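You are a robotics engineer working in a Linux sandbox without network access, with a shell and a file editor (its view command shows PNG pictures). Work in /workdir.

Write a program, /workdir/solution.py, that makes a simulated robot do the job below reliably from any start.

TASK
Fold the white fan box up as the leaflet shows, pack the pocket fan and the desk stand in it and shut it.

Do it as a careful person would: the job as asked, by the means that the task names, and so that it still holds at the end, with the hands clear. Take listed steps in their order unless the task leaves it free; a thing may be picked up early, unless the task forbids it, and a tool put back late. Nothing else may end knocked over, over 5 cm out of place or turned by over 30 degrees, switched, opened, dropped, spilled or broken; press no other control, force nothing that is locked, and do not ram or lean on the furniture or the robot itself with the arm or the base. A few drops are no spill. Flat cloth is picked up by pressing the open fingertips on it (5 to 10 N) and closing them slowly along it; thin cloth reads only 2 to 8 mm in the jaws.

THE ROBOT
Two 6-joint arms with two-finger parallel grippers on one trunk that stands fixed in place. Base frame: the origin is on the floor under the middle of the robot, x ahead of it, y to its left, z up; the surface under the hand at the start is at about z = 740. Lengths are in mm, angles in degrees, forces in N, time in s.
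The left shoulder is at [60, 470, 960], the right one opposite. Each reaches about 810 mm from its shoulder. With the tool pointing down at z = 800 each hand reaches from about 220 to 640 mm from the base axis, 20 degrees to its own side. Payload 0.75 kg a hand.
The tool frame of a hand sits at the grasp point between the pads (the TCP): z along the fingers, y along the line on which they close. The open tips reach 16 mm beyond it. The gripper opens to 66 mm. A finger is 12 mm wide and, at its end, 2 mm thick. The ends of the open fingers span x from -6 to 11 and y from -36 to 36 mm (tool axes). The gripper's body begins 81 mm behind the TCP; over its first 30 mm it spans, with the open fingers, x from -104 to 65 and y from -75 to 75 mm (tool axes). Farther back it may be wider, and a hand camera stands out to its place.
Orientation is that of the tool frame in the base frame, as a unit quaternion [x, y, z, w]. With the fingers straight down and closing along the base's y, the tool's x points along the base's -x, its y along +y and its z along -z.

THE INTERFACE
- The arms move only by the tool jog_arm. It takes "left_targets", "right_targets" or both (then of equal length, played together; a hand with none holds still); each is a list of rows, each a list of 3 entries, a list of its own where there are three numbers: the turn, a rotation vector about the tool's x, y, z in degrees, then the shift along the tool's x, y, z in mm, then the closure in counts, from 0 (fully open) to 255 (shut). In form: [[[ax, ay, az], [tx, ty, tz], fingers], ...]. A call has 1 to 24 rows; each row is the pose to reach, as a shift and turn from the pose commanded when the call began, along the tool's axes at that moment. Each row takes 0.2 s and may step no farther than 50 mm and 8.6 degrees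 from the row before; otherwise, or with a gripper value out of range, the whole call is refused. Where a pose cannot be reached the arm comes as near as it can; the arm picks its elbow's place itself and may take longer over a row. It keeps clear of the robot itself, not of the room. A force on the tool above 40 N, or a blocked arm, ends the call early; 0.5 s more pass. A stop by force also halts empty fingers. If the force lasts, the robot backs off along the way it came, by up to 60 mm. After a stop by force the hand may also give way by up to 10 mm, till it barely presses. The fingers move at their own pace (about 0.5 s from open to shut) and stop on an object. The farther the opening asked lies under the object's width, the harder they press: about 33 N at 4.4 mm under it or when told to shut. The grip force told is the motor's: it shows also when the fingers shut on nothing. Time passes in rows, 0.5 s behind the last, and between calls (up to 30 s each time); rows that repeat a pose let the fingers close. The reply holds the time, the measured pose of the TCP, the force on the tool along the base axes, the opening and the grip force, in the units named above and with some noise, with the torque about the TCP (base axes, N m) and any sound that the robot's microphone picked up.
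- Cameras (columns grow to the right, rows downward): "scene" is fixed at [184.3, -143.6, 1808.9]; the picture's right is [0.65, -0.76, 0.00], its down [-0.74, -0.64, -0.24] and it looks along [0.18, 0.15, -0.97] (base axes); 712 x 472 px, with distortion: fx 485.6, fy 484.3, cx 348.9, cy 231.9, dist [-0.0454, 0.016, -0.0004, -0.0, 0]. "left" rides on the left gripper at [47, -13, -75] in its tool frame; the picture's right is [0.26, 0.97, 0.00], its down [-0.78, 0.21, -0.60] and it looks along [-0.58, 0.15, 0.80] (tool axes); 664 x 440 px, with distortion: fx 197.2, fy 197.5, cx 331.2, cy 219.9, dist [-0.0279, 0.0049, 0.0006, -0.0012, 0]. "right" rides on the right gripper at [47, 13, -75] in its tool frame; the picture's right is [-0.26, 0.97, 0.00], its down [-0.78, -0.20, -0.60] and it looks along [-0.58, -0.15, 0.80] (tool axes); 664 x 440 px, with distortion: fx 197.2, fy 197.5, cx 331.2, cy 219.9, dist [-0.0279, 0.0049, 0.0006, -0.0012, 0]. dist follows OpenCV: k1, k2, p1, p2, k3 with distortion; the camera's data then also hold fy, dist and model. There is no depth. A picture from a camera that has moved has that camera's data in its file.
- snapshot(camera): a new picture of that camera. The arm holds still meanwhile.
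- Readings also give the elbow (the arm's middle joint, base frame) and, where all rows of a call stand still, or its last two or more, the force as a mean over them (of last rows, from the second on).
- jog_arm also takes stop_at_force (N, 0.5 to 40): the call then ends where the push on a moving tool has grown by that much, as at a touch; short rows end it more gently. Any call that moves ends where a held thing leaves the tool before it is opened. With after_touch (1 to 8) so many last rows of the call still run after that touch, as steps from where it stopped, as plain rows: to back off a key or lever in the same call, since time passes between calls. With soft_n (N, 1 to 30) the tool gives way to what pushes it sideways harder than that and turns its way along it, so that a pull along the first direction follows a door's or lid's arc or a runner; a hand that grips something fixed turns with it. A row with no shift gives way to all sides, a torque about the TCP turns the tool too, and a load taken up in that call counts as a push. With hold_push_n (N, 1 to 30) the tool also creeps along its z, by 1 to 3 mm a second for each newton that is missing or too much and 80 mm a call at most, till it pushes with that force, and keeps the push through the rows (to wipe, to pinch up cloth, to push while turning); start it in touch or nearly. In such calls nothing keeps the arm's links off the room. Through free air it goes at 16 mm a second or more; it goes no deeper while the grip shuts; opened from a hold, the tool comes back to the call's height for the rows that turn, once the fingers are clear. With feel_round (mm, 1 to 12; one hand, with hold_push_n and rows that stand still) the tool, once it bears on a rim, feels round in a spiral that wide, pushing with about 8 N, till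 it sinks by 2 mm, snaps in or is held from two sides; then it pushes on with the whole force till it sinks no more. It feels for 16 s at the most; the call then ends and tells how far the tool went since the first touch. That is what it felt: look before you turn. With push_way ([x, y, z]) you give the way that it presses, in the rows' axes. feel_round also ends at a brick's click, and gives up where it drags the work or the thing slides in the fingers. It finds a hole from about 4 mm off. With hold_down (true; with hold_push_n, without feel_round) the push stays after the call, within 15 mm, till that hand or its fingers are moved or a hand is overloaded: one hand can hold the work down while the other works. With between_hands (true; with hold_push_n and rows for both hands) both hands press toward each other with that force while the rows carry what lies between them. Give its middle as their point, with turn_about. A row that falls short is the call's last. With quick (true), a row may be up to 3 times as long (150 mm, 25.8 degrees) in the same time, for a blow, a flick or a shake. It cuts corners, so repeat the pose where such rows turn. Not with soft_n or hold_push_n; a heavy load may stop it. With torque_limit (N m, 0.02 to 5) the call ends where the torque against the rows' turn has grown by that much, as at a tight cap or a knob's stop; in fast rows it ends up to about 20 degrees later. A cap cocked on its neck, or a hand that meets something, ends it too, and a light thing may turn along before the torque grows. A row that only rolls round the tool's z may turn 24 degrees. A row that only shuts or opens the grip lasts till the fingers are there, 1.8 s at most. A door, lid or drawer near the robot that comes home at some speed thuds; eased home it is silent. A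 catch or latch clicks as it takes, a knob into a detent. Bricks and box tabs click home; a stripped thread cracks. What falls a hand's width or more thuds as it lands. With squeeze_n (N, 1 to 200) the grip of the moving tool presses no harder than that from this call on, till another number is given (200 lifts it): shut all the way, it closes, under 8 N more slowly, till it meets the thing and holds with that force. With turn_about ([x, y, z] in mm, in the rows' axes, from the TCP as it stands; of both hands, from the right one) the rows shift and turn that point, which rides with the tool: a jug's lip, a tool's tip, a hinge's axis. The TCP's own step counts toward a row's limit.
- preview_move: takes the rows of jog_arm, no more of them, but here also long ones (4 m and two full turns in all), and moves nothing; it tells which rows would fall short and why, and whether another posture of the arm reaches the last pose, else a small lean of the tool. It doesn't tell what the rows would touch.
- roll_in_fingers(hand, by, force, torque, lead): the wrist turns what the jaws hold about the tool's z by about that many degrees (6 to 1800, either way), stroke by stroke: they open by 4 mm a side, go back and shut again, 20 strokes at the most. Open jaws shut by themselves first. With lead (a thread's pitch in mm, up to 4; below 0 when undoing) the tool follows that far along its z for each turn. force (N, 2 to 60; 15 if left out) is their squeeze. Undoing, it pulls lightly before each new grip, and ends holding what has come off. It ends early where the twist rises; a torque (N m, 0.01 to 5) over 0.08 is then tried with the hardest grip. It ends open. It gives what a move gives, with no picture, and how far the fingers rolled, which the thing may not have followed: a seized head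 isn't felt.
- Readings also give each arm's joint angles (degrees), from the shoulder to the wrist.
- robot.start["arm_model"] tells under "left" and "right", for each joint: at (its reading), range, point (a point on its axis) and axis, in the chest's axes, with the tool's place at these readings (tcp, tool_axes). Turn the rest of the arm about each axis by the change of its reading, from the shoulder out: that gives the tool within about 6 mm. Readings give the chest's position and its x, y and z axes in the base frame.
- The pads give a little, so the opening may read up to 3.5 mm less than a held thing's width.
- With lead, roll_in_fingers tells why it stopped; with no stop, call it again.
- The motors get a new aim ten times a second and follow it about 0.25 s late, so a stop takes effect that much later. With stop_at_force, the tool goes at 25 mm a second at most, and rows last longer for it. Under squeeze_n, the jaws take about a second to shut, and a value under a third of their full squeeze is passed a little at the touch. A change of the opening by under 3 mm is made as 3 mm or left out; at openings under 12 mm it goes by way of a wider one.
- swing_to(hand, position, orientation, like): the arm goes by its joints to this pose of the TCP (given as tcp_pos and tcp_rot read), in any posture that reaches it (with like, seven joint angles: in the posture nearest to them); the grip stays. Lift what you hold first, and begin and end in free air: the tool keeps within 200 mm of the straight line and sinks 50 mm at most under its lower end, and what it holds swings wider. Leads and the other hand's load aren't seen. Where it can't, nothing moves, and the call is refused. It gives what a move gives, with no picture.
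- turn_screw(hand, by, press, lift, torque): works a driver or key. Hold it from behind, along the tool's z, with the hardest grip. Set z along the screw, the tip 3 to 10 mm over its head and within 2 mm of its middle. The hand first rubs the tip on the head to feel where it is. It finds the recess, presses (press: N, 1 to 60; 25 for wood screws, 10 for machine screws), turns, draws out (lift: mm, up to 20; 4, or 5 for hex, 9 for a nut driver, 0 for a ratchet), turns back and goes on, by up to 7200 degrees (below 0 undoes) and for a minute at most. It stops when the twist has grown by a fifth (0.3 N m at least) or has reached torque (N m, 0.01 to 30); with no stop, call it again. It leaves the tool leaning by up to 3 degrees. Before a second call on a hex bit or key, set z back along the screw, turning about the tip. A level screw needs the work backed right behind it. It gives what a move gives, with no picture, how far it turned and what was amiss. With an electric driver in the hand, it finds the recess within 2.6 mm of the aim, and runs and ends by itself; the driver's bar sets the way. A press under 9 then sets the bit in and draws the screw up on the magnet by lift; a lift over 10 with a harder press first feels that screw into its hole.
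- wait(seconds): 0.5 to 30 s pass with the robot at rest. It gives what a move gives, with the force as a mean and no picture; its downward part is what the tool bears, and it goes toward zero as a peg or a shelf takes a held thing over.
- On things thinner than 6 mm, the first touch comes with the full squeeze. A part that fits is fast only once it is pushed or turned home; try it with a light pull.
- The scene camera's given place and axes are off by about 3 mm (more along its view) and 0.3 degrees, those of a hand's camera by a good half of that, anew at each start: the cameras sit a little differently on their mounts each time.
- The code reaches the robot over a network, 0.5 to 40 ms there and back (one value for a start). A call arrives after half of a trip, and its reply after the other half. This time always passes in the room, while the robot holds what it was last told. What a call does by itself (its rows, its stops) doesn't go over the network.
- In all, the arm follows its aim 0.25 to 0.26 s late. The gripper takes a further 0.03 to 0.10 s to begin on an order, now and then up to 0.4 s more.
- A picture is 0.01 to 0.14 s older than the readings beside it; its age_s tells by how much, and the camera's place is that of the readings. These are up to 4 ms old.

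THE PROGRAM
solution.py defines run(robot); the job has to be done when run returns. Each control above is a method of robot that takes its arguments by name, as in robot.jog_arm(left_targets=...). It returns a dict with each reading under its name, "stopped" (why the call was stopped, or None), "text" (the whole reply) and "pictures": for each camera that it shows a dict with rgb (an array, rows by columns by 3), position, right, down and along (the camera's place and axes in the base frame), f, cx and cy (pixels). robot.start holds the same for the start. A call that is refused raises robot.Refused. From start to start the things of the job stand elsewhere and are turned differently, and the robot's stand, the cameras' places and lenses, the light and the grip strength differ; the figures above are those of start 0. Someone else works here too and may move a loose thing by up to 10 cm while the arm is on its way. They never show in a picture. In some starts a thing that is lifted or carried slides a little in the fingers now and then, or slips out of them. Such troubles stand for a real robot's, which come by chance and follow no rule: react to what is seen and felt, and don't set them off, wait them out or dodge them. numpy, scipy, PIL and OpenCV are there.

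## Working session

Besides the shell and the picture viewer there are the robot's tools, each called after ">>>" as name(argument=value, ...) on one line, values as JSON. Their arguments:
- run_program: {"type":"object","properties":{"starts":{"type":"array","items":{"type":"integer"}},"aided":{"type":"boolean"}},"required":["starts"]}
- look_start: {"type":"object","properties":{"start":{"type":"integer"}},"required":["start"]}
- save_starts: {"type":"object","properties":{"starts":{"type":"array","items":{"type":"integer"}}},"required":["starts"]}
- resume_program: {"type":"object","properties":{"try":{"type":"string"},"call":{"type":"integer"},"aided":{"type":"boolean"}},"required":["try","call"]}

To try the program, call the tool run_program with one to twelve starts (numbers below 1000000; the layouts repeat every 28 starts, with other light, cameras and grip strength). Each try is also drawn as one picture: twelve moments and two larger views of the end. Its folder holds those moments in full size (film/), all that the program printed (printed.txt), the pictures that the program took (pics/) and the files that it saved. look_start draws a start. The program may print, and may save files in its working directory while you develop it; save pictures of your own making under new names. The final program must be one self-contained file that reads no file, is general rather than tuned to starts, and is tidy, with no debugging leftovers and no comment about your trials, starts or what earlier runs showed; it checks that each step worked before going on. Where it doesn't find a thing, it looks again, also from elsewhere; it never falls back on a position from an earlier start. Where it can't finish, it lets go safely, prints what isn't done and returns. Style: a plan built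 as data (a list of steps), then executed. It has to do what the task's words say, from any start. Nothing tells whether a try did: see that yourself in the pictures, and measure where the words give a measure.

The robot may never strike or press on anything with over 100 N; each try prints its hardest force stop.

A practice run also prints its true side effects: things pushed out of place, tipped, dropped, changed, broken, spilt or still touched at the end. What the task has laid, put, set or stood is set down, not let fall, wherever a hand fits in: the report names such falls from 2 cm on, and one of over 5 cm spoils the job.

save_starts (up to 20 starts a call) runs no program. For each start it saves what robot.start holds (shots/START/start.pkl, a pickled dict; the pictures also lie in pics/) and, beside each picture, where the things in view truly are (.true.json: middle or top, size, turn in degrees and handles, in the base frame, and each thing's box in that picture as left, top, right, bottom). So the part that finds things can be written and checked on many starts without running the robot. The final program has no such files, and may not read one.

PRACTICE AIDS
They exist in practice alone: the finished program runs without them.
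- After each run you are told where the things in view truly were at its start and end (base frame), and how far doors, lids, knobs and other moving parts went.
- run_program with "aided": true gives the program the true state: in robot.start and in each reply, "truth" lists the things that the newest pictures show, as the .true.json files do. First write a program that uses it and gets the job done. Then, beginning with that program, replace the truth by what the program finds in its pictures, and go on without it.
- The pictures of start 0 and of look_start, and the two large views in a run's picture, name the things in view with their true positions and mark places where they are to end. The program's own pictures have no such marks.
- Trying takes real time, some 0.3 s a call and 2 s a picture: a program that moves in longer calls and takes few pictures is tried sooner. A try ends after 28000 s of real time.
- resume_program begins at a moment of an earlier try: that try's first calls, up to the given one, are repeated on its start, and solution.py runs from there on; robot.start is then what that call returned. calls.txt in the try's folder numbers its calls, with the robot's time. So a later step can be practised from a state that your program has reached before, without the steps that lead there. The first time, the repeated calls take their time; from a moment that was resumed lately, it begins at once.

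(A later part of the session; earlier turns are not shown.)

```bash
cd /workdir; ls; ls dev runs | head -100; wc -l dev/*.py solution.py
```

```text
dev
pics
runs
shots
solution.py
start0
dev:
__pycache__
blank_top.npy
chains.pkl
cmdfit.py
core.py
exp12.py
jl.py
leaf.py
lib.py
maps.py
mont.py
o
ops.py
show.py
vis.py

runs:
003_start3
004_start1
004_start21
004_start6
005_start21
006_start21
007_start21
008_start21
009_start21
010_start21
011_start21
012_start21
013_start21
014_start21
015_start21
016_start21
017_start21
018_start21
019_start21
020_start21
021_start21
022_start21
023_start21
024_start21
025_start21
026_start21
027_start21
028_start21
029_start21
030_start21
031_start21
032_start21
033_start21
034_start21
   22 dev/cmdfit.py
  147 dev/core.py
   35 dev/exp12.py
    6 dev/jl.py
    9 dev/leaf.py
  114 dev/lib.py
   12 dev/maps.py
   14 dev/mont.py
  133 dev/ops.py
   15 dev/show.py
  103 dev/vis.py
   20 solution.py
  630 total
```

```bash
cd /workdir; cat dev/lib.py dev/core.py
```

```text
import numpy as np, pickle, json, cv2
from scipy.spatial.transform import Rotation as Rot
np.set_printoptions(precision=1,suppress=True,linewidth=200)
def pose(p=(0,0,0),R=None):
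    T=np.eye(4);T[:3,3]=p
    if R is not None:T[:3,:3]=R
    return T
def inv(T):
    return pose(-T[:3,:3].T@T[:3,3],T[:3,:3].T)
def rexp(v): return cv2.Rodrigues(np.asarray(v,float))[0]
def rlog(R): return Rot.from_matrix(R).as_rotvec()
def rx(a): return rexp([np.radians(a),0,0])
def ry(a): return rexp([0,np.radians(a),0])
def rz(a): return rexp([0,0,np.radians(a)])
def app(T,P): return np.asarray(P,float)@T[:3,:3].T+T[:3,3]
DOWN=np.diag([-1.,1,-1])
def blend(A,B,t):
    return pose(A[:3,3]*(1-t)+B[:3,3]*t,A[:3,:3]@rexp(t*rlog(A[:3,:3].T@B[:3,:3])))
def diff(A,B):
    return np.r_[A[:3,3]-B[:3,3],np.degrees(rlog(A[:3,:3]@B[:3,:3].T))]
J6=[0,1,3,4,5,6]
class Chain:
    def __init__(s,m,chest=(0,0,960)):
        s.q0=np.radians(m['at'])[J6];s.lim=np.radians(m['range'])[J6]
        s.pt=np.array(m['point'])[J6]+chest;s.ax=np.array(m['axis'])[J6];s.ax/=np.linalg.norm(s.ax,axis=1)[:,None]
        s.T0=pose(np.array(m['tcp'])+chest,Rot.from_matrix(np.array(m['tool_axes']).T).as_matrix())
    def fk(s,q,full=False):
        M=np.eye(4);pts=[];axs=[]
        for i in range(6):
            pts.append(app(M,s.pt[i]));axs.append(M[:3,:3]@s.ax[i])
            R=rexp(s.ax[i]*(q[i]-s.q0[i]));M=M@pose(s.pt[i]-R@s.pt[i],R)
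        T=M@s.T0
        return (T,np.array(pts),np.array(axs)) if full else T
    def jac(s,q):
        T,p,a=s.fk(q,True)
        return T,np.vstack([np.cross(a,T[:3,3]-p).T,a.T])
    def ik(s,G,q):
        q=np.array(q,float);W=np.array([1,1,1,200,200,200.])
        for _ in range(40):
            T,J=s.jac(q);e=np.r_[G[:3,3]-T[:3,3],rlog(G[:3,:3]@T[:3,:3].T)]*W
            if np.abs(e).max()<.02:break
            J=J*W[:,None];d=np.linalg.solve(J.T@J+25*np.eye(6),J.T@e)
            q=np.clip(q+d*min(1,.4/np.abs(d).max()),s.lim[:,0],s.lim[:,1])
        return q,np.linalg.norm(e)
def cam_pose(p):
    return pose(p['position'],Rot.from_matrix(np.array([p['right'],p['down'],p['along']]).T).as_matrix())
def project(p,q):
    z=np.maximum(q[...,2],1e-3);x=q[...,0]/z;y=q[...,1]/z;k1,k2,p1,p2,k3=p['dist'];r=np.minimum(x*x+y*y,6)
    s=1+k1*r+k2*r*r+k3*r**3
    return np.stack([p['f']*(x*s+2*p1*x*y+p2*(r+2*x*x))+p['cx'],p['fy']*(y*s+p1*(r+2*y*y)+2*p2*x*y)+p['cy']],-1)
def rays(p,px):
    K=np.array([[p['f'],0,p['cx']],[0,p['fy'],p['cy']],[0,0,1]])
    n=cv2.undistortPointsIter(np.asarray(px,float).reshape(-1,1,2),K,np.asarray(p['dist'],float),None,None,(3,30,1e-6)).reshape(-1,2)
    return np.c_[n,np.ones(len(n))]
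def read_pose(r,h): return pose(r[h+'_tcp_pos'],Rot.from_quat(r[h+'_tcp_rot']).as_matrix())
def read_q(r,h): return np.radians(r[h+'_joint angles'])[J6]
def truth_box(tr):
    T={t['name'].replace('white fan box','').strip():t for t in tr}
    b=T[''];a=b['yaw']+180
    f,k=T.get('inner wall'),T.get('lid flap') or T.get('lid')
    if f and k and abs(f['now'])<1 and f['centre'][2]<743 and k['centre'][2]<743:
        w=np.array(f['centre'])-k['centre'];a=np.degrees(np.arctan2(w[1],w[0]))-90
    return pose([b['centre'][0],b['centre'][1],b['centre'][2]-1],rz(a))
SHORT={'front wall':'front','wall top':'rim','inner wall':'inner','back wall':'back','lid flap':'flap','left side':'Fs','right side':'Ns','left front ear':'Ffe','right front ear':'Nfe','left back ear':'Fbe','right back ear':'Nbe','left lid wing':'Fw','right lid wing':'Nw'}
SEEN={}
def truth_line(tr):
    o=[]
    for t in sorted(tr,key=lambda t:t['name']):
        n=t['name'].replace('white fan box','').strip()
        if n=='': o.insert(0,'| %d,%d,%d y%.0f'%(*t['centre'],(t['yaw']+360)%360-180)+(f" tilt{t['tilt']}" if t['tilt'] else ''))
        elif 'now' in t and abs(t['now']-SEEN.get(n,0))>=1.5: o.append(f"{SHORT.get(n,n)}={t['now']:.0f}");SEEN[n]=t['now']
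    return ' '.join(o)
class Rig:
    def __init__(s,robot):
        s.robot=robot;s.r=robot.start;s.log=[];s.shots=[];s.n=0
        s.ch={h:Chain(robot.start['arm_model'][h]) for h in('left','right')} if 'arm_model' in robot.start else pickle.load(open('/workdir/dev/chains.pkl','rb'))
        s.cmd={h:read_pose(s.r,h) for h in s.ch};s.grip={h:0 for h in s.ch}
    def take(s,r,kind):
        s.n+=1
        if 'left_tcp_pos' in r:s.r=r
        s.log.append(dict(kind=kind,cmd={h:s.cmd[h].copy() for h in s.cmd},grip=dict(s.grip),r={k:v for k,v in r.items() if k not in('pictures',)}))
        if r.get('stopped'):print('STOP',s.n,r['stopped'])
        for l in r['text'].split('\n'):
            if not l.startswith(('left_','right_','time','chest','left joints','right joints','taken','stop')) and l.strip():print('  >>',s.n,l[:200])
        return r
    def meas(s,h): return read_pose(s.r,h)
    def q(s,h): return read_q(s.r,h)
    def swing(s,h,T):
        r=s.robot.swing_to(hand=h,position=T[:3,3].tolist(),orientation=Rot.from_matrix(T[:3,:3]).as_quat().tolist())
        s.cmd[h]=T.copy();return s.take(r,'swing')
    def rows(s,paths,**kw):
        n=max(len(p) for p in paths.values())
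        for i in range(0,n,24):
            a={}
            for h,p in paths.items():
                p=(list(p)+[p[-1]]*(n-len(p)))[i:i+24];I=inv(s.cmd[h])
                a[h+'_targets']=[[np.degrees(rlog((I@T)[:3,:3])).tolist(),(I@T)[:3,3].tolist(),int(g)] for T,g in p]
                s.cmd[h],s.grip[h]=p[-1][0].copy(),p[-1][1]
            r=s.take(s.robot.jog_arm(**a,**kw),'jog')
            if r['stopped']:break
        return r
    def path(s,h,Ts,grip=None,step=30,turn=8,hold=0):
        g=s.grip[h] if grip is None else grip;A=s.cmd[h];out=[]
        for B in Ts:
            d=diff(B,A);n=max(1,int(np.ceil(max(np.linalg.norm(d[:3])/step,np.linalg.norm(d[3:])/turn))))
            out+=[(blend(A,B,(k+1)/n),g) for k in range(n)];A=B
        return out+[(A,g)]*hold
    def move(s,h,Ts,**kw): return s.rows({h:s.path(h,Ts,**kw)})
    def snap(s,c,tag=''):
        r=s.take(s.robot.snapshot(camera=c),'snap');p=r['pictures'][c]
        s.shots.append(dict(cam=c,tag=tag,n=s.n,pic=p,r={k:v for k,v in s.r.items() if k!='pictures'},truth=r.get('truth'),cmd={h:s.cmd[h].copy() for h in s.cmd}))
        return p
    def wait(s,t): return s.take(s.robot.wait(seconds=t),'wait')
    def save(s): pickle.dump(dict(log=s.log,shots=s.shots,start=s.robot.start),open('log.pkl','wb'))
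from vis import *
from scipy.optimize import least_squares
TIP=pose([0,0,16.5])
SAG=np.array([0,.114,.125,.6,.2,.8]);RUB=np.array([.03,.88,.5,.17,.26,.15]);STIFF=np.array([3,4.4,4,.85,2.5,.6])
HANDS=('left','right')
def aim(yaw,lean=0,roll=0): return rz(yaw)@ry(-lean)@DOWN@rz(roll)
class Unreachable(Exception):pass
class Arm:
    def __init__(s,name,start):
        s.name=name;s.ch=Chain(start['arm_model'][name]);s.off=np.zeros(6);s.tool=TIP.copy()
        s.mount=inv(read_pose(start,name))@cam_pose(start['pictures'][name]);s.camfix=np.eye(4)
        s.read(start);s.cmd=s.ch.fk(s.q);s.want=s.q.copy();s.way=np.zeros(6);s.grip=0;s.push=np.zeros(3);s.bias=np.zeros((2,6))
    def read(s,r):
        q=read_q(r,s.name);T,J=s.ch.jac(q);J=J[:3];s.q=q+J.T@np.linalg.solve(J@J.T+9000*np.eye(3),np.array(r[s.name+'_tcp_pos'])-T[:3,3])
        s.force=np.array(r[s.name+'_ft_force']);s.width=r[s.name+'_grip_width']
    def tip(s,q=None): return s.ch.fk((s.q if q is None else q)+s.off)@s.tool
    def eye(s,q=None): return s.ch.fk((s.q if q is None else q)+s.off)@s.mount@s.camfix
    def solve(s,T,q):
        q,e=s.ch.ik(T@inv(s.tool),q+s.off);q=q-s.off
        if e>1 or q[2]<np.radians(14) or (q<s.ch.lim[:,0]+.04).any() or (q>s.ch.lim[:,1]-.04).any():raise Unreachable(f'{s.name} {T[:3,3]} q={np.degrees(q)} e={e:.1f}')
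        return q
    def order(s,q,way,push):
        T,p,a=s.ch.fk(q,True)
        def torque(x,f,j):t=(a*np.cross(x-p,f)).sum(1)/1000;t[j+1:]=0;return t
        g=sum(torque(x,[0,0,-9.81*m],j) for m,x,j in((.8,(p[1]+p[2])/2,1),(.75,.4*p[2]+.6*p[3],2),(.4,(p[3]+p[4])/2,3),(.1,(p[4]+p[5])/2,4),(.8,app(T,[-15,0,-95]),5)))
        b=np.where(way>0,s.bias[0],s.bias[1])*np.abs(way)
        return s.ch.fk(q+np.radians(RUB*way-SAG*g+b+torque(app(T,TIP[:3,3]),push,5)/STIFF))
    def load(s):
        """The force that the tip exerts, from how far the joints trail their aim."""
        T,p,a=s.ch.fk(s.q,True);J=np.cross(a,app(T,TIP[:3,3])-p)/1000/STIFF[:,None];w=np.array([3,1,1,1,1,.3])[:,None]
        return s.push+np.linalg.lstsq(J*w,np.degrees(s.want-s.q)*w[:,0],rcond=None)[0]
    def plan(s,pts,step,turn):
        """pts: (tip pose, opening or None, push or None) -> rows"""
        A=s.tip(s.want);rows=[];q=s.want;g=s.grip;f=s.push;way=s.way
        for B,w,F in pts:
            B=A if B is None else B;G=g if w is None else 255*(1-w/66);F=f if F is None else np.array(F,float)
            d=diff(B,A);n=max(1,int(np.ceil(max(np.linalg.norm(d[:3])/step,np.linalg.norm(d[3:])/turn))))
            for k in np.arange(1,n+1)/n:
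                q1=s.solve(blend(A,B,k),q);dq=np.degrees(q1-q);way=np.clip(way+dq/.06,-1,1);q=q1
                rows.append((s.order(q,way,f+(F-f)*k),g+(G-g)*k))
            A,g,f=B,G,F
        s.want,s.way,s.push=q,way,f
        return rows
class Bot:
    def __init__(s,robot):
        s.arm={h:Arm(h,robot.start) for h in HANDS};s.n=0;s.scenefix=np.eye(4);s.box=None;s.folds={};s.attach(robot)
    def attach(s,robot):s.robot=robot;s.log=[];s.shots=[];s.states={};s.r=robot.start;s.out=open('out.txt','a',buffering=1)
    def say(s,*a):print(s.n,*a,file=s.out)
    def take(s,r):
        s.n+=1;s.r=r
        if 'left_tcp_pos' in r:
            for a in s.arm.values():a.read(r)
        s.log.append(dict(n=s.n,r={k:v for k,v in r.items() if k not in('pictures','text')},**{h:dict(q=a.q,want=a.want,cmd=a.cmd,push=a.push,tip=a.tip(),goal=a.tip(a.want)) for h,a in s.arm.items()}))
        for l in r['text'].split('\n'):
            if not l.startswith(('left_','right_','time','chest','left joints','right joints','taken','stops so')) and l.strip():s.say('>>',l[:220])
        s.keep();return r
    def keep(s):s.states[s.n]=pickle.dumps({k:v for k,v in s.__dict__.items() if k not in('robot','log','shots','out','r','states')})
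    def swing(s,h,T):
        a=s.arm[h];q=a.solve(T,a.q);C=a.ch.fk(q)
        r=s.robot.swing_to(hand=h,position=C[:3,3].tolist(),orientation=Rot.from_matrix(C[:3,:3]).as_quat().tolist(),like=np.insert(np.degrees(q),2,0).tolist())
        a.cmd=C;a.way=np.zeros(6);a.push=np.zeros(3);s.take(r);a.want=a.q.copy();s.keep()
    def play(s,rows,**kw):
        n=max(map(len,rows.values()));rows={h:[(s.arm[h].cmd,s.arm[h].grip)]+r+r[-1:]*(n-len(r)) for h,r in rows.items()}
        fine={h:[] for h in rows}
        for i in range(n):
            D=[diff(r[i+1][0],r[i][0]) for r in rows.values()];m=max(1,int(np.ceil(max(max(np.linalg.norm(d[:3])/48,np.linalg.norm(d[3:])/8.4) for d in D))))
            for h,r in rows.items():fine[h]+=[(blend(r[i][0],r[i+1][0],(k+1)/m),r[i+1][1]) for k in range(m)]
        n=len(fine[h]);size=int(np.ceil(n/np.ceil(n/24)))
        for i in range(0,n,size):
            arg={}
            for h,r in fine.items():
                a=s.arm[h];I=inv(a.cmd);r=r[i:i+size]
                arg[h+'_targets']=[[np.degrees(rlog((I@T)[:3,:3])).tolist(),(I@T)[:3,3].tolist(),int(round(g))] for T,g in r];a.cmd,a.grip=r[-1]
            r=s.take(s.robot.jog_arm(**arg,**kw))
            if r['stopped']:
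                for h in rows:
                    a=s.arm[h];a.want=a.q.copy();a.way=np.zeros(6);a.push=np.zeros(3);a.cmd=a.order(a.q,a.way,a.push)
                s.keep();return r
            if 'out of reach' in r['text']:raise RuntimeError('out of reach')
        return r
    def go(s,step=30,turn=7,hold=0,kw={},**paths):
        rows={h:s.arm[h].plan([(p,None,None) if isinstance(p,np.ndarray) else (tuple(p)+(None,None))[:3] for p in pts],step,turn) for h,pts in paths.items()}
        n=max(map(len,rows.values()))
        return s.play({h:r+r[-1:]*(n-len(r)+hold) for h,r in rows.items()},**kw)
    def settle(s,*hands,tol=1.,tries=3):
        for _ in range(tries):
            rows={}
            for h in hands:
                a=s.arm[h];e=np.degrees(a.want-a.q)
                if np.linalg.norm(diff(a.tip(),a.tip(a.want))[:3])<tol:continue
                for j in range(6):
                    if abs(a.way[j])>.9:a.bias[int(a.way[j]<0),j]=np.clip(a.bias[int(a.way[j]<0),j]+.6*e[j],-.5,.5)
                a.way=np.where(np.abs(e)>.07,np.sign(e),0);rows[h]=[(a.order(a.want,a.way,a.push),a.grip)]
            if not rows:break
            s.play(rows)
    def snap(s,c,tag=''):
        r=s.take(s.robot.snapshot(camera=c));p=r['pictures'][c]
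        v=dict(cam=c,tag=tag,n=s.n,pic=p,q={h:a.q for h,a in s.arm.items()},truth=r.get('truth'),eye=cam_pose(p)@s.scenefix if c=='scene' else s.arm[c].eye(),tips={h:a.tip() for h,a in s.arm.items()},box=s.box,folds=dict(s.folds))
        s.shots.append(v);return v
    def state(s,tag='',hs='lr',tr=True):
        I=inv(s.box);f=lambda x,p=1:','.join(f'{v:.{p}f}' for v in x)
        s.say(tag,*[f"{h[0]}:{f((I@a.tip())[:3,3])} e{f(I[:3,:3]@diff(a.tip(),a.tip(a.want))[:3])} w{a.width:.0f} F{f(I[:3,:3]@a.load())}" for h,a in s.arm.items() if h[0] in hs],truth_line(s.r.get('truth',[])) if tr else '')
    def save(s):pickle.dump(dict(log=s.log,shots=s.shots),open('log.pkl','wb'));pickle.dump(s.states,open('states.pkl','wb'))
    def mark(s):
        pickle.dump({k:v for k,v in s.__dict__.items() if k not in('robot','log','shots','out','r')},open(f'state{s.n}.pkl','wb'));s.say('MARK',s.n)
    def calibrate(s,views):
        obs=[]
        for v in views:
            C,n,rms,H=fit_view(v['pic'],inv(s.box)@v['eye'])
            if n>60 and rms<.5:
                cov=np.linalg.inv(H)*1.5**2+np.diag([.4,.4,.4,.08,.08,.08])**2;obs.append((v,C,np.linalg.cholesky(np.linalg.inv(cov)).T))
        B0=s.box
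        def put(x):
            s.box=B0@pose([x[0],x[1],0],rz(x[2]));s.scenefix=twist(x[3:9])
            for a,y in zip(s.arm.values(),x[9:].reshape(2,12)):a.off=np.radians(y[:6]);a.camfix=twist(y[6:])
        sig=np.r_[50,50,20,3,3,5,.3,.3,.3,[1,1,1,2,2,2.5,2,2,2,.2,.2,.2]*2]
        def res(x):
            put(x);r=[x/sig]
            for v,C,W in obs:
                E=cam_pose(v['pic'])@s.scenefix if v['cam']=='scene' else s.arm[v['cam']].eye(v['q'][v['cam']])
                r.append(W@diff(inv(s.box@C)@E,np.eye(4)))
            return np.concatenate(r)
        f=least_squares(res,np.zeros(33),x_scale=sig,max_nfev=8);put(f.x)
        s.say('cal',len(obs),len(views),np.linalg.norm(f.fun[33:].reshape(-1,6),axis=1),f.x[:3],f.x[9:21],f.x[21:])
def resume(robot,path,n=None):
    import glob
    st=pickle.load(open(path,'rb')) if n is None else pickle.loads(pickle.load(open(glob.glob(f'/workdir/runs/{path}*/states.pkl')[0],'rb'))[n])
    b=Bot.__new__(Bot);b.__dict__.update(st);b.attach(robot);return b
def at(b,u,v,z,yaw=0,lean=0,roll=0): return b.box@pose([u,v,z],aim(yaw,lean,roll))
PARK={'left':pose([300,400,950],aim(-20)),'right':pose([300,-400,950],aim(20))}
def begin(robot):
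    b=Bot(robot);b.box=truth_box(robot.start['truth'])
    [b.swing(h,PARK[h]) for h in HANDS];V=[b.snap('scene')]
    c=b.box[:3,3]
    for h,sg in(('left',1),('right',-1)):
        for x,y,z,yaw,lean,roll in((330,200,130,-90,0,0),(400,160,90,-50,20,30),(330,60,130,-90,20,-50),(450,40,110,-45,35,-30),(320,-30,110,-80,30,40),(300,120,90,-120,10,0)):
            b.go(step=45,**{h:[pose([x,sg*y+.5*(c[1]-30),740+z],aim(sg*yaw,lean,sg*roll))]});V.append(b.snap(h))
        b.go(step=45,**{h:[PARK[h]]})
    b.calibrate(V);b.say('box err',diff(b.box,truth_box(b.r['truth'])));b.mark()
    return b

def tipat(b,u,v,z,R,finger=0,w=66):
    """Pose that puts the inner edge of one fingertip (finger=+-1 along the tool's y) at u,v,z."""
    return b.box@pose(np.array([u,v,z])-R[:,1]*finger*w/2,R)
def corner(b,p,R,finger=0,w=66):
    """Pose that puts the lowest corner of one fingertip's inner edge at p (box frame)."""
    return b.box@pose(np.array(p,float)-R[:,1]*finger*w/2+R[:,0]*6*np.clip(R[2,0]*8,-1,1),R)
```

```bash
cd /workdir; cat dev/ops.py solution.py
```

```text
from core import *
OTHER={'left':'right','right':'left'};SIGN={'left':1,'right':-1}
def hand(facing,lean=0,tilt=0): return rz(facing)@rx(tilt)@ry(-lean)@DOWN
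def finger(p,R,side=0,w=66):
    return pose(np.array(p,float)-R[:,1]*side*w/2+R[:,0]*6*np.clip(R[2,0]*8,-1,1),R)
def flat(x,y,yaw,z=740): return pose([x,y,z],rz(yaw))
def yaw_of(T): return np.degrees(np.arctan2(T[1,0],T[0,0]))
def sc(a): return np.sin(np.radians(a)),np.cos(np.radians(a))
def locate(b,views):
    obs=[]
    for v in views:
        if v['truth']:b.folds.update(truth_folds(v['truth']))
    for v in views:
        C,n,rms,H=fit_view(v['pic'],inv(b.box)@v['eye'],b.folds)
        if n>40 and rms<.6:
            k=3 if v['cam']=='scene' else 1
            cov=np.linalg.inv(H)*1.5**2+np.diag([.6*k,.6*k,.6*k,.12,.12,.12])**2;obs.append((v,C,np.linalg.cholesky(np.linalg.inv(cov)).T))
    B0=b.box;put=lambda x:B0@flat(*x,0)
    f=least_squares(lambda x:np.concatenate([x/50]+[W@diff(inv(put(x)@C)@v['eye'],np.eye(4)) for v,C,W in obs]),np.zeros(3),loss='soft_l1',f_scale=2)
    b.box=put(f.x);t=[v['truth'] for v in views if v['truth']]
    b.say('locate',len(obs),len(views),f.x,'res',np.linalg.norm(f.fun[3:].reshape(-1,6),axis=1),'box',b.box[:2,3],round(yaw_of(b.box),1),truth_line(t[-1]) if t else '')
def up(b,h,z=110):
    T=b.arm[h].tip(b.arm[h].want).copy();T[2,3]=max(T[2,3],740+z);return T
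def standby(b,h,z=120): return b.box@pose([0,SIGN[h]*170,z],hand(-90*SIGN[h],10))
def look(b):
    b.go(step=40,**{h:[up(b,h),(standby(b,h),66)] for h in HANDS})
    locate(b,[b.snap(c) for c in('scene','left','right')])
def hold(b,h,u=0,v=None,lean=30,force=15,w=66,z=2.8):
    v=-SIGN[h]*-25 if v is None else v
    P=lambda z:b.box@finger([u,v,z],hand(-90*SIGN[h],lean))
    b.go(**{h:[(P(90),w),P(30)]})
    b.go(step=8,**{h:[P(z+6),P(z),(None,None,[0,0,-force/2]),(None,None,[0,0,-force])]});b.state('hold',h[0],0)
def release(b,h,z=110):
    b.go(step=12,**{h:[(None,None,[0,0,0]),up(b,h,25),up(b,h,z)]})
def drag(b,goal,spots,force=10):
    P={h:(lambda z,h=h:b.box@finger([*spots[h],z],hand(-90*SIGN[h],10))) for h in HANDS}
    b.go(**{h:[(P[h](90),20),P[h](30)] for h in HANDS})
    b.go(step=8,**{h:[P[h](9),P[h](2.8),(None,None,[0,0,-force/2]),(None,None,[0,0,-force])] for h in HANDS});b.state('hold','lr',0)
    B0=b.box;T0={h:b.arm[h].tip(b.arm[h].want) for h in HANDS};n=int(max(np.linalg.norm(diff(goal@inv(B0)@T,T)[:3]) for T in T0.values())/10)+1
    path={}
    for h,T in T0.items():
        L=[blend(B0,goal,k/n)@inv(B0)@T for k in range(n+1)];path[h]=[]
        for A,B in zip(L,L[1:]):
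            d=(B-A)[:2,3];path[h].append((B,None,np.r_[.8*force*d/max(np.linalg.norm(d),2),-force]))
    b.go(step=50,hold=1,**path);b.state('dragged')
    b.go(**{h:[(None,None,[0,0,-force])] for h in HANDS});b.state('eased')
    b.box=goal;b.go(step=12,**{h:[(None,None,[0,0,0]),up(b,h,25),up(b,h)] for h in HANDS});b.state('up')
def crease_frame(b,u,v,heading): return b.box@flat(u,v,heading,0)
def pinch_up(b,h,F,way,lean,length,along=0,roll=36,x0=None):
    """way: +-1, the hand faces along +-y of the crease frame F (x outward along the flat panel)."""
    R=lambda t:ry(t)@hand(90*way,lean)
    P=lambda t,x,z,w:F@finger([x,along,z],R(t),way,w)
    x0=x0 or min(length+5.5-66,-5)
    b.go(**{h:[(P(2.5,x0,80,66),66),P(2.5,x0,25,66)]});b.go(step=8,**{h:[P(2.5,x0,10,66)]});b.settle(h)
    b.go(step=3,**{h:[P(2.5,x0,2.8,66),(None,None,[0,0,-8]),(None,None,[0,0,-16])]});b.state('down',h[0],0)
    b.go(hold=4,kw=dict(squeeze_n=11),**{h:[(None,length-x0-8)]});w=b.arm[h].width;b.state('shut',h[0]);x=x0+(66-w)/2
    for t in(-8,-16,-24,-30,-36):
        r=b.go(turn=4,kw=dict(squeeze_n=6),**{h:[(P(t,x,2.8,w),None,F[:3,:3]@[-2,0,-16])]})
    b.take(b.robot.wait(seconds=3));b.state('held',h[0])
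    b.go(step=6,turn=5,**{h:[P(t,x,2.8,w) for t in(-roll*.75,-roll/2)]+[(None,None,[0,0,0])]});b.state('back',h[0])
    b.go(step=4,kw=dict(squeeze_n=200),**{h:[(P(-roll/2,x-2,6,66),66)]*3+[P(-roll/2,x-2,25,66),P(0,x0,70,66)]});b.state('free',h[0])
def fold_over(b,h,F,way,lean,length,peak,start=15,along=0,ramp=10,force=2.5,dwell=3,depth=14,limit=14):
    R=ry(ramp)@hand(90*way,lean);P=lambda x,z:F@finger([x,along,z],R,-way);sl,cl=sc(ramp+5)
    def at(a,f=1):
        s,c=sc(a)
        if a<85-ramp:
            x,z=length*c+1.4*s,1.4+length*s-1.4*c;d=min(depth,(z-2)/cl);x,z=x-d*sl,z-d*cl
        else:x,z=(length-depth)*c+1.4*s,1.4+(length-depth)*s-1.4*c
        side=np.interp(a,[35,65],[7,0])
        return (P(x,z),None,F[:3,:3]@[-f*(force*s+side),0,f*force*c*np.interp(a,[30,60],[.3,1])])
    b.go(**{h:[(P(length+10,70),66),P(length+10,20)]});b.go(step=6,**{h:[P(length+10,2.5)]})
    b.go(step=5,**{h:[P(length,2.5)]+[at(a) for a in np.arange(start,60,6)]});b.state('60',h[0])
    b.go(step=8,**{h:[at(a) for a in np.linspace(60,peak,12)]},hold=1);b.state('peak',h[0])
    for _ in range(2):
        reach(b,h,b.arm[h].push,limit=limit);b.state('reached',h[0])
        if dwell>5:b.take(b.robot.wait(seconds=4));b.state('held',h[0])
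    if dwell:b.take(b.robot.wait(seconds=dwell));b.state('held',h[0])
    b.go(step=14,**{h:[at(a,0) for a in np.linspace(peak,75,7)]+[P(22,length-depth),P(22,length+30)]});b.state('free',h[0])
def reach(b,h,n,limit=8,tol=1.,tries=4):
    """Pushes harder along n (base axes) till the tip has got to its aim."""
    a=b.arm[h];n=np.array(n,float)/np.linalg.norm(n)
    for _ in range(tries):
        e=n@(a.tip(a.want)-a.tip())[:3,3];f=min(limit-n@a.push,.7*e)
        if e<tol or f<.2:break
        a.push=a.push+f*n;a.way=np.sign(np.round(np.degrees(a.ch.ik(pose(3*n)@a.ch.fk(a.want),a.want)[0]-a.want),1))
        b.play({h:[(a.order(a.want,a.way,a.push),a.grip)]})
def fold_ear(b,h,su,sv,peak,lean=22,z=18,dwell=3,side=86,force=1.5,r=40):
    outer=su*sv;u0=126.5+(z-1.4)/np.tan(np.radians(side))
    def P(t,z=z,gap=1.4,f=0):
        s,c=sc(t);a,l=r*s-gap*c,r*c+gap*s;w=np.interp(t,[0,45],[44,34])
        R=hand(-sv*(90-su*np.interp(t,[70,160],[0,55])),lean)
        return (b.box@pose(np.array([su*(u0-a),sv*(60.7+l),z])-R[:,1]*outer*w/2+R[:,0]*6,R),w,b.box[:3,:3]@[-su*c*f,-sv*s*f,0])
    b.go(**{h:[P(0,95,gap=22),P(0,68,gap=22)]});b.go(step=12,**{h:[P(0,gap=22)]});b.state('ear0',h[0])
    for t in((0,15,30,45),(60,75,90),(105,120,135),(peak,)):
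        b.go(step=7,**{h:[P(a,f=force*(a>0)) for a in t]});b.state(f'ear {t[-1]}',h[0])
    reach(b,h,b.arm[h].push)
    if dwell:b.take(b.robot.wait(seconds=dwell));b.state('held',h[0])
    b.go(step=12,**{h:[P(a) for a in(135,120,100,80)]});b.state('back',h[0])
    b.go(step=12,**{h:[P(75,gap=12),P(75,90,gap=12)]});b.state('free',h[0])
def on_inner(front,roll,r,out=1.4):
    """(v, z) of a point on the inner wall's under side, r from its crease, and the wall's direction."""
    d=lambda a:np.array(sc(a)[::-1]);a=front+roll
    return np.array([64.1,1.4])+53.1*d(front)+6.7*d(front+roll/2)+r*d(a)+out*d(a-90),a
def roll_front(b,h,u=45,depth=14,lean=5):
    R=hand(0,lean);L=51.6
    def P(v,z,w,f=(0,0)):return (b.box@pose([u,v+w/2,z],R),w,b.box[:3,:3]@[0,*f])
    def at(front,roll,w=None,k=1):
        p,a=on_inner(front,roll,L);s,c=sc(a)
        if a<71:d=min(depth,(p[1]-2.5)/.95);p=p-d*np.array([.33,.95])+[2,0]
        else:p=on_inner(front,roll,L-depth)[0]+[np.interp(a,[160,200],[2,0]),0]
        return P(*p,w,k*np.array([-3*s-1,3*c]))
    b.go(**{h:[P(190,80,20),P(190,20,20)]});b.go(step=6,**{h:[P(190,3,20)]});b.state('f0',h[0])
    b.go(step=6,**{h:[P(176,3,20),at(0,12,20,0),at(0,20,20,.5),at(10,24,20),at(20,28,20)]});b.state('f1',h[0])
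    b.go(step=8,**{h:[at(32,30,30),at(45,32,40),at(58,34,50),at(70,36,60)]});b.state('f2',h[0])
    b.go(step=8,**{h:[at(80,38,66),at(90,42,66),at(92,60,66),at(92,76,66),at(92,90,66)]});b.state('f3',h[0])
    for v,z,f in((19,50,6),(20,44,8),(21,38,9),(23,33,10),(25,30,12),(25,30,16),(25,30,20)):
        b.go(step=3,**{h:[P(v,z,66,(-2,-f))]});b.state('p',h[0])
        if (inv(b.box)@b.arm[h].tip())[2,3]<36:break
    b.go(step=3,hold=1,**{h:[P(25,27,66,(0,-3))]});b.state('p',h[0])
    b.go(kw=dict(squeeze_n=9),hold=3,**{h:[(None,0)]});b.state('shut',h[0])
def press_rim(b,h,u=-85,lean=20):
    P=lambda z:b.box@pose([u,59,z],hand(90,lean))
    b.go(step=12,**{h:[(None,None,[0,0,0]),up(b,h,25),up(b,h,75)]})
    b.go(**{h:[(P(85),20)]});b.go(step=6,**{h:[P(66),P(58)]});b.state('rim')
    for f in(5,10,15,20,25,30):
        b.go(**{h:[(None,None,[0,0,-f])]});b.state('rim',h[0])
def nudge(b,h,su,lean=22):
    R=hand(-90*SIGN[h],lean);side=su*SIGN[h]
    P=lambda u,z:(b.box@finger([su*u,SIGN[h]*30,z],R,side,40),40)
    b.go(**{h:[P(150,85)]});b.go(step=10,**{h:[P(150,40)]});b.go(step=4,hold=3,**{h:[P(123,40)]});b.state('nudge',h[0])
    b.go(step=8,**{h:[P(143,40),P(143,90)]});b.state('nudged',h[0])
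def grab_base(b,h,u):hold(b,h,u,SIGN[h]*17,force=22,w=6)
def rest(b,h):b.go(step=40,**{h:[up(b,h),(standby(b,h),66)]})
import sys; sys.path.insert(0,'/workdir/dev')
from ops import *
def run(robot):
    b=resume(robot,'033',90)
    try: exp(b)
    finally: b.save()
def ang(b,n='near side'):return truth_folds(b.r['truth']).get(n,-99)
def trial(b,sq,press=20,tilt=2.5,roll=-12,h='left',way=1,length=53.2,along=-45):
    F=crease_frame(b,-126.5,0,180);R=lambda t:ry(t)@hand(90*way);P=lambda t,x,z,w:F@finger([x,along,z],R(t),way,w);x0=-7.3
    b.go(step=8,**{h:[(P(tilt,x0,10,66),66)]});b.settle(h)
    b.go(step=3,**{h:[P(tilt,x0,2.8,66),(None,None,[0,0,-press/2]),(None,None,[0,0,-press])]})
    r=b.go(hold=4,kw=dict(squeeze_n=max(sq,11)),**{h:[(None,length-3)]});w=b.arm[h].width;x=x0+(66-w)/2;o=[f"sq{sq} p{press} t{tilt} w{w} g{r[h+'_gripper_force']}"]
    r=b.go(turn=4,kw=dict(squeeze_n=sq),**{h:[(P(t,x,2.8,w),None,F[:3,:3]@[-2,0,-press]) for t in(roll/2,roll)]})
    for k in range(4):
        o.append(f"[{ang(b):.1f} w{b.r[h+'_grip_width']} g{b.r[h+'_gripper_force']}]");b.take(b.robot.wait(seconds=(1,2,4,.5)[k]))
    b.go(step=6,turn=5,**{h:[P(0,x,2.8,w),(None,None,[0,0,0])]})
    b.go(step=4,kw=dict(squeeze_n=200),**{h:[(P(0,x0,6,66),66)]*3+[P(0,x0,25,66)]});b.say(*o,'set',ang(b))
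    locate(b,[b.snap('right')])
def exp(b):
    for sq,press,tilt in((6,20,2.5),(9,20,2.5),(12,20,2.5),(16,24,2.5),(20,26,2.5),(9,20,4.5),(9,20,1),(12,14,2.5)):trial(b,sq,press,tilt)
```

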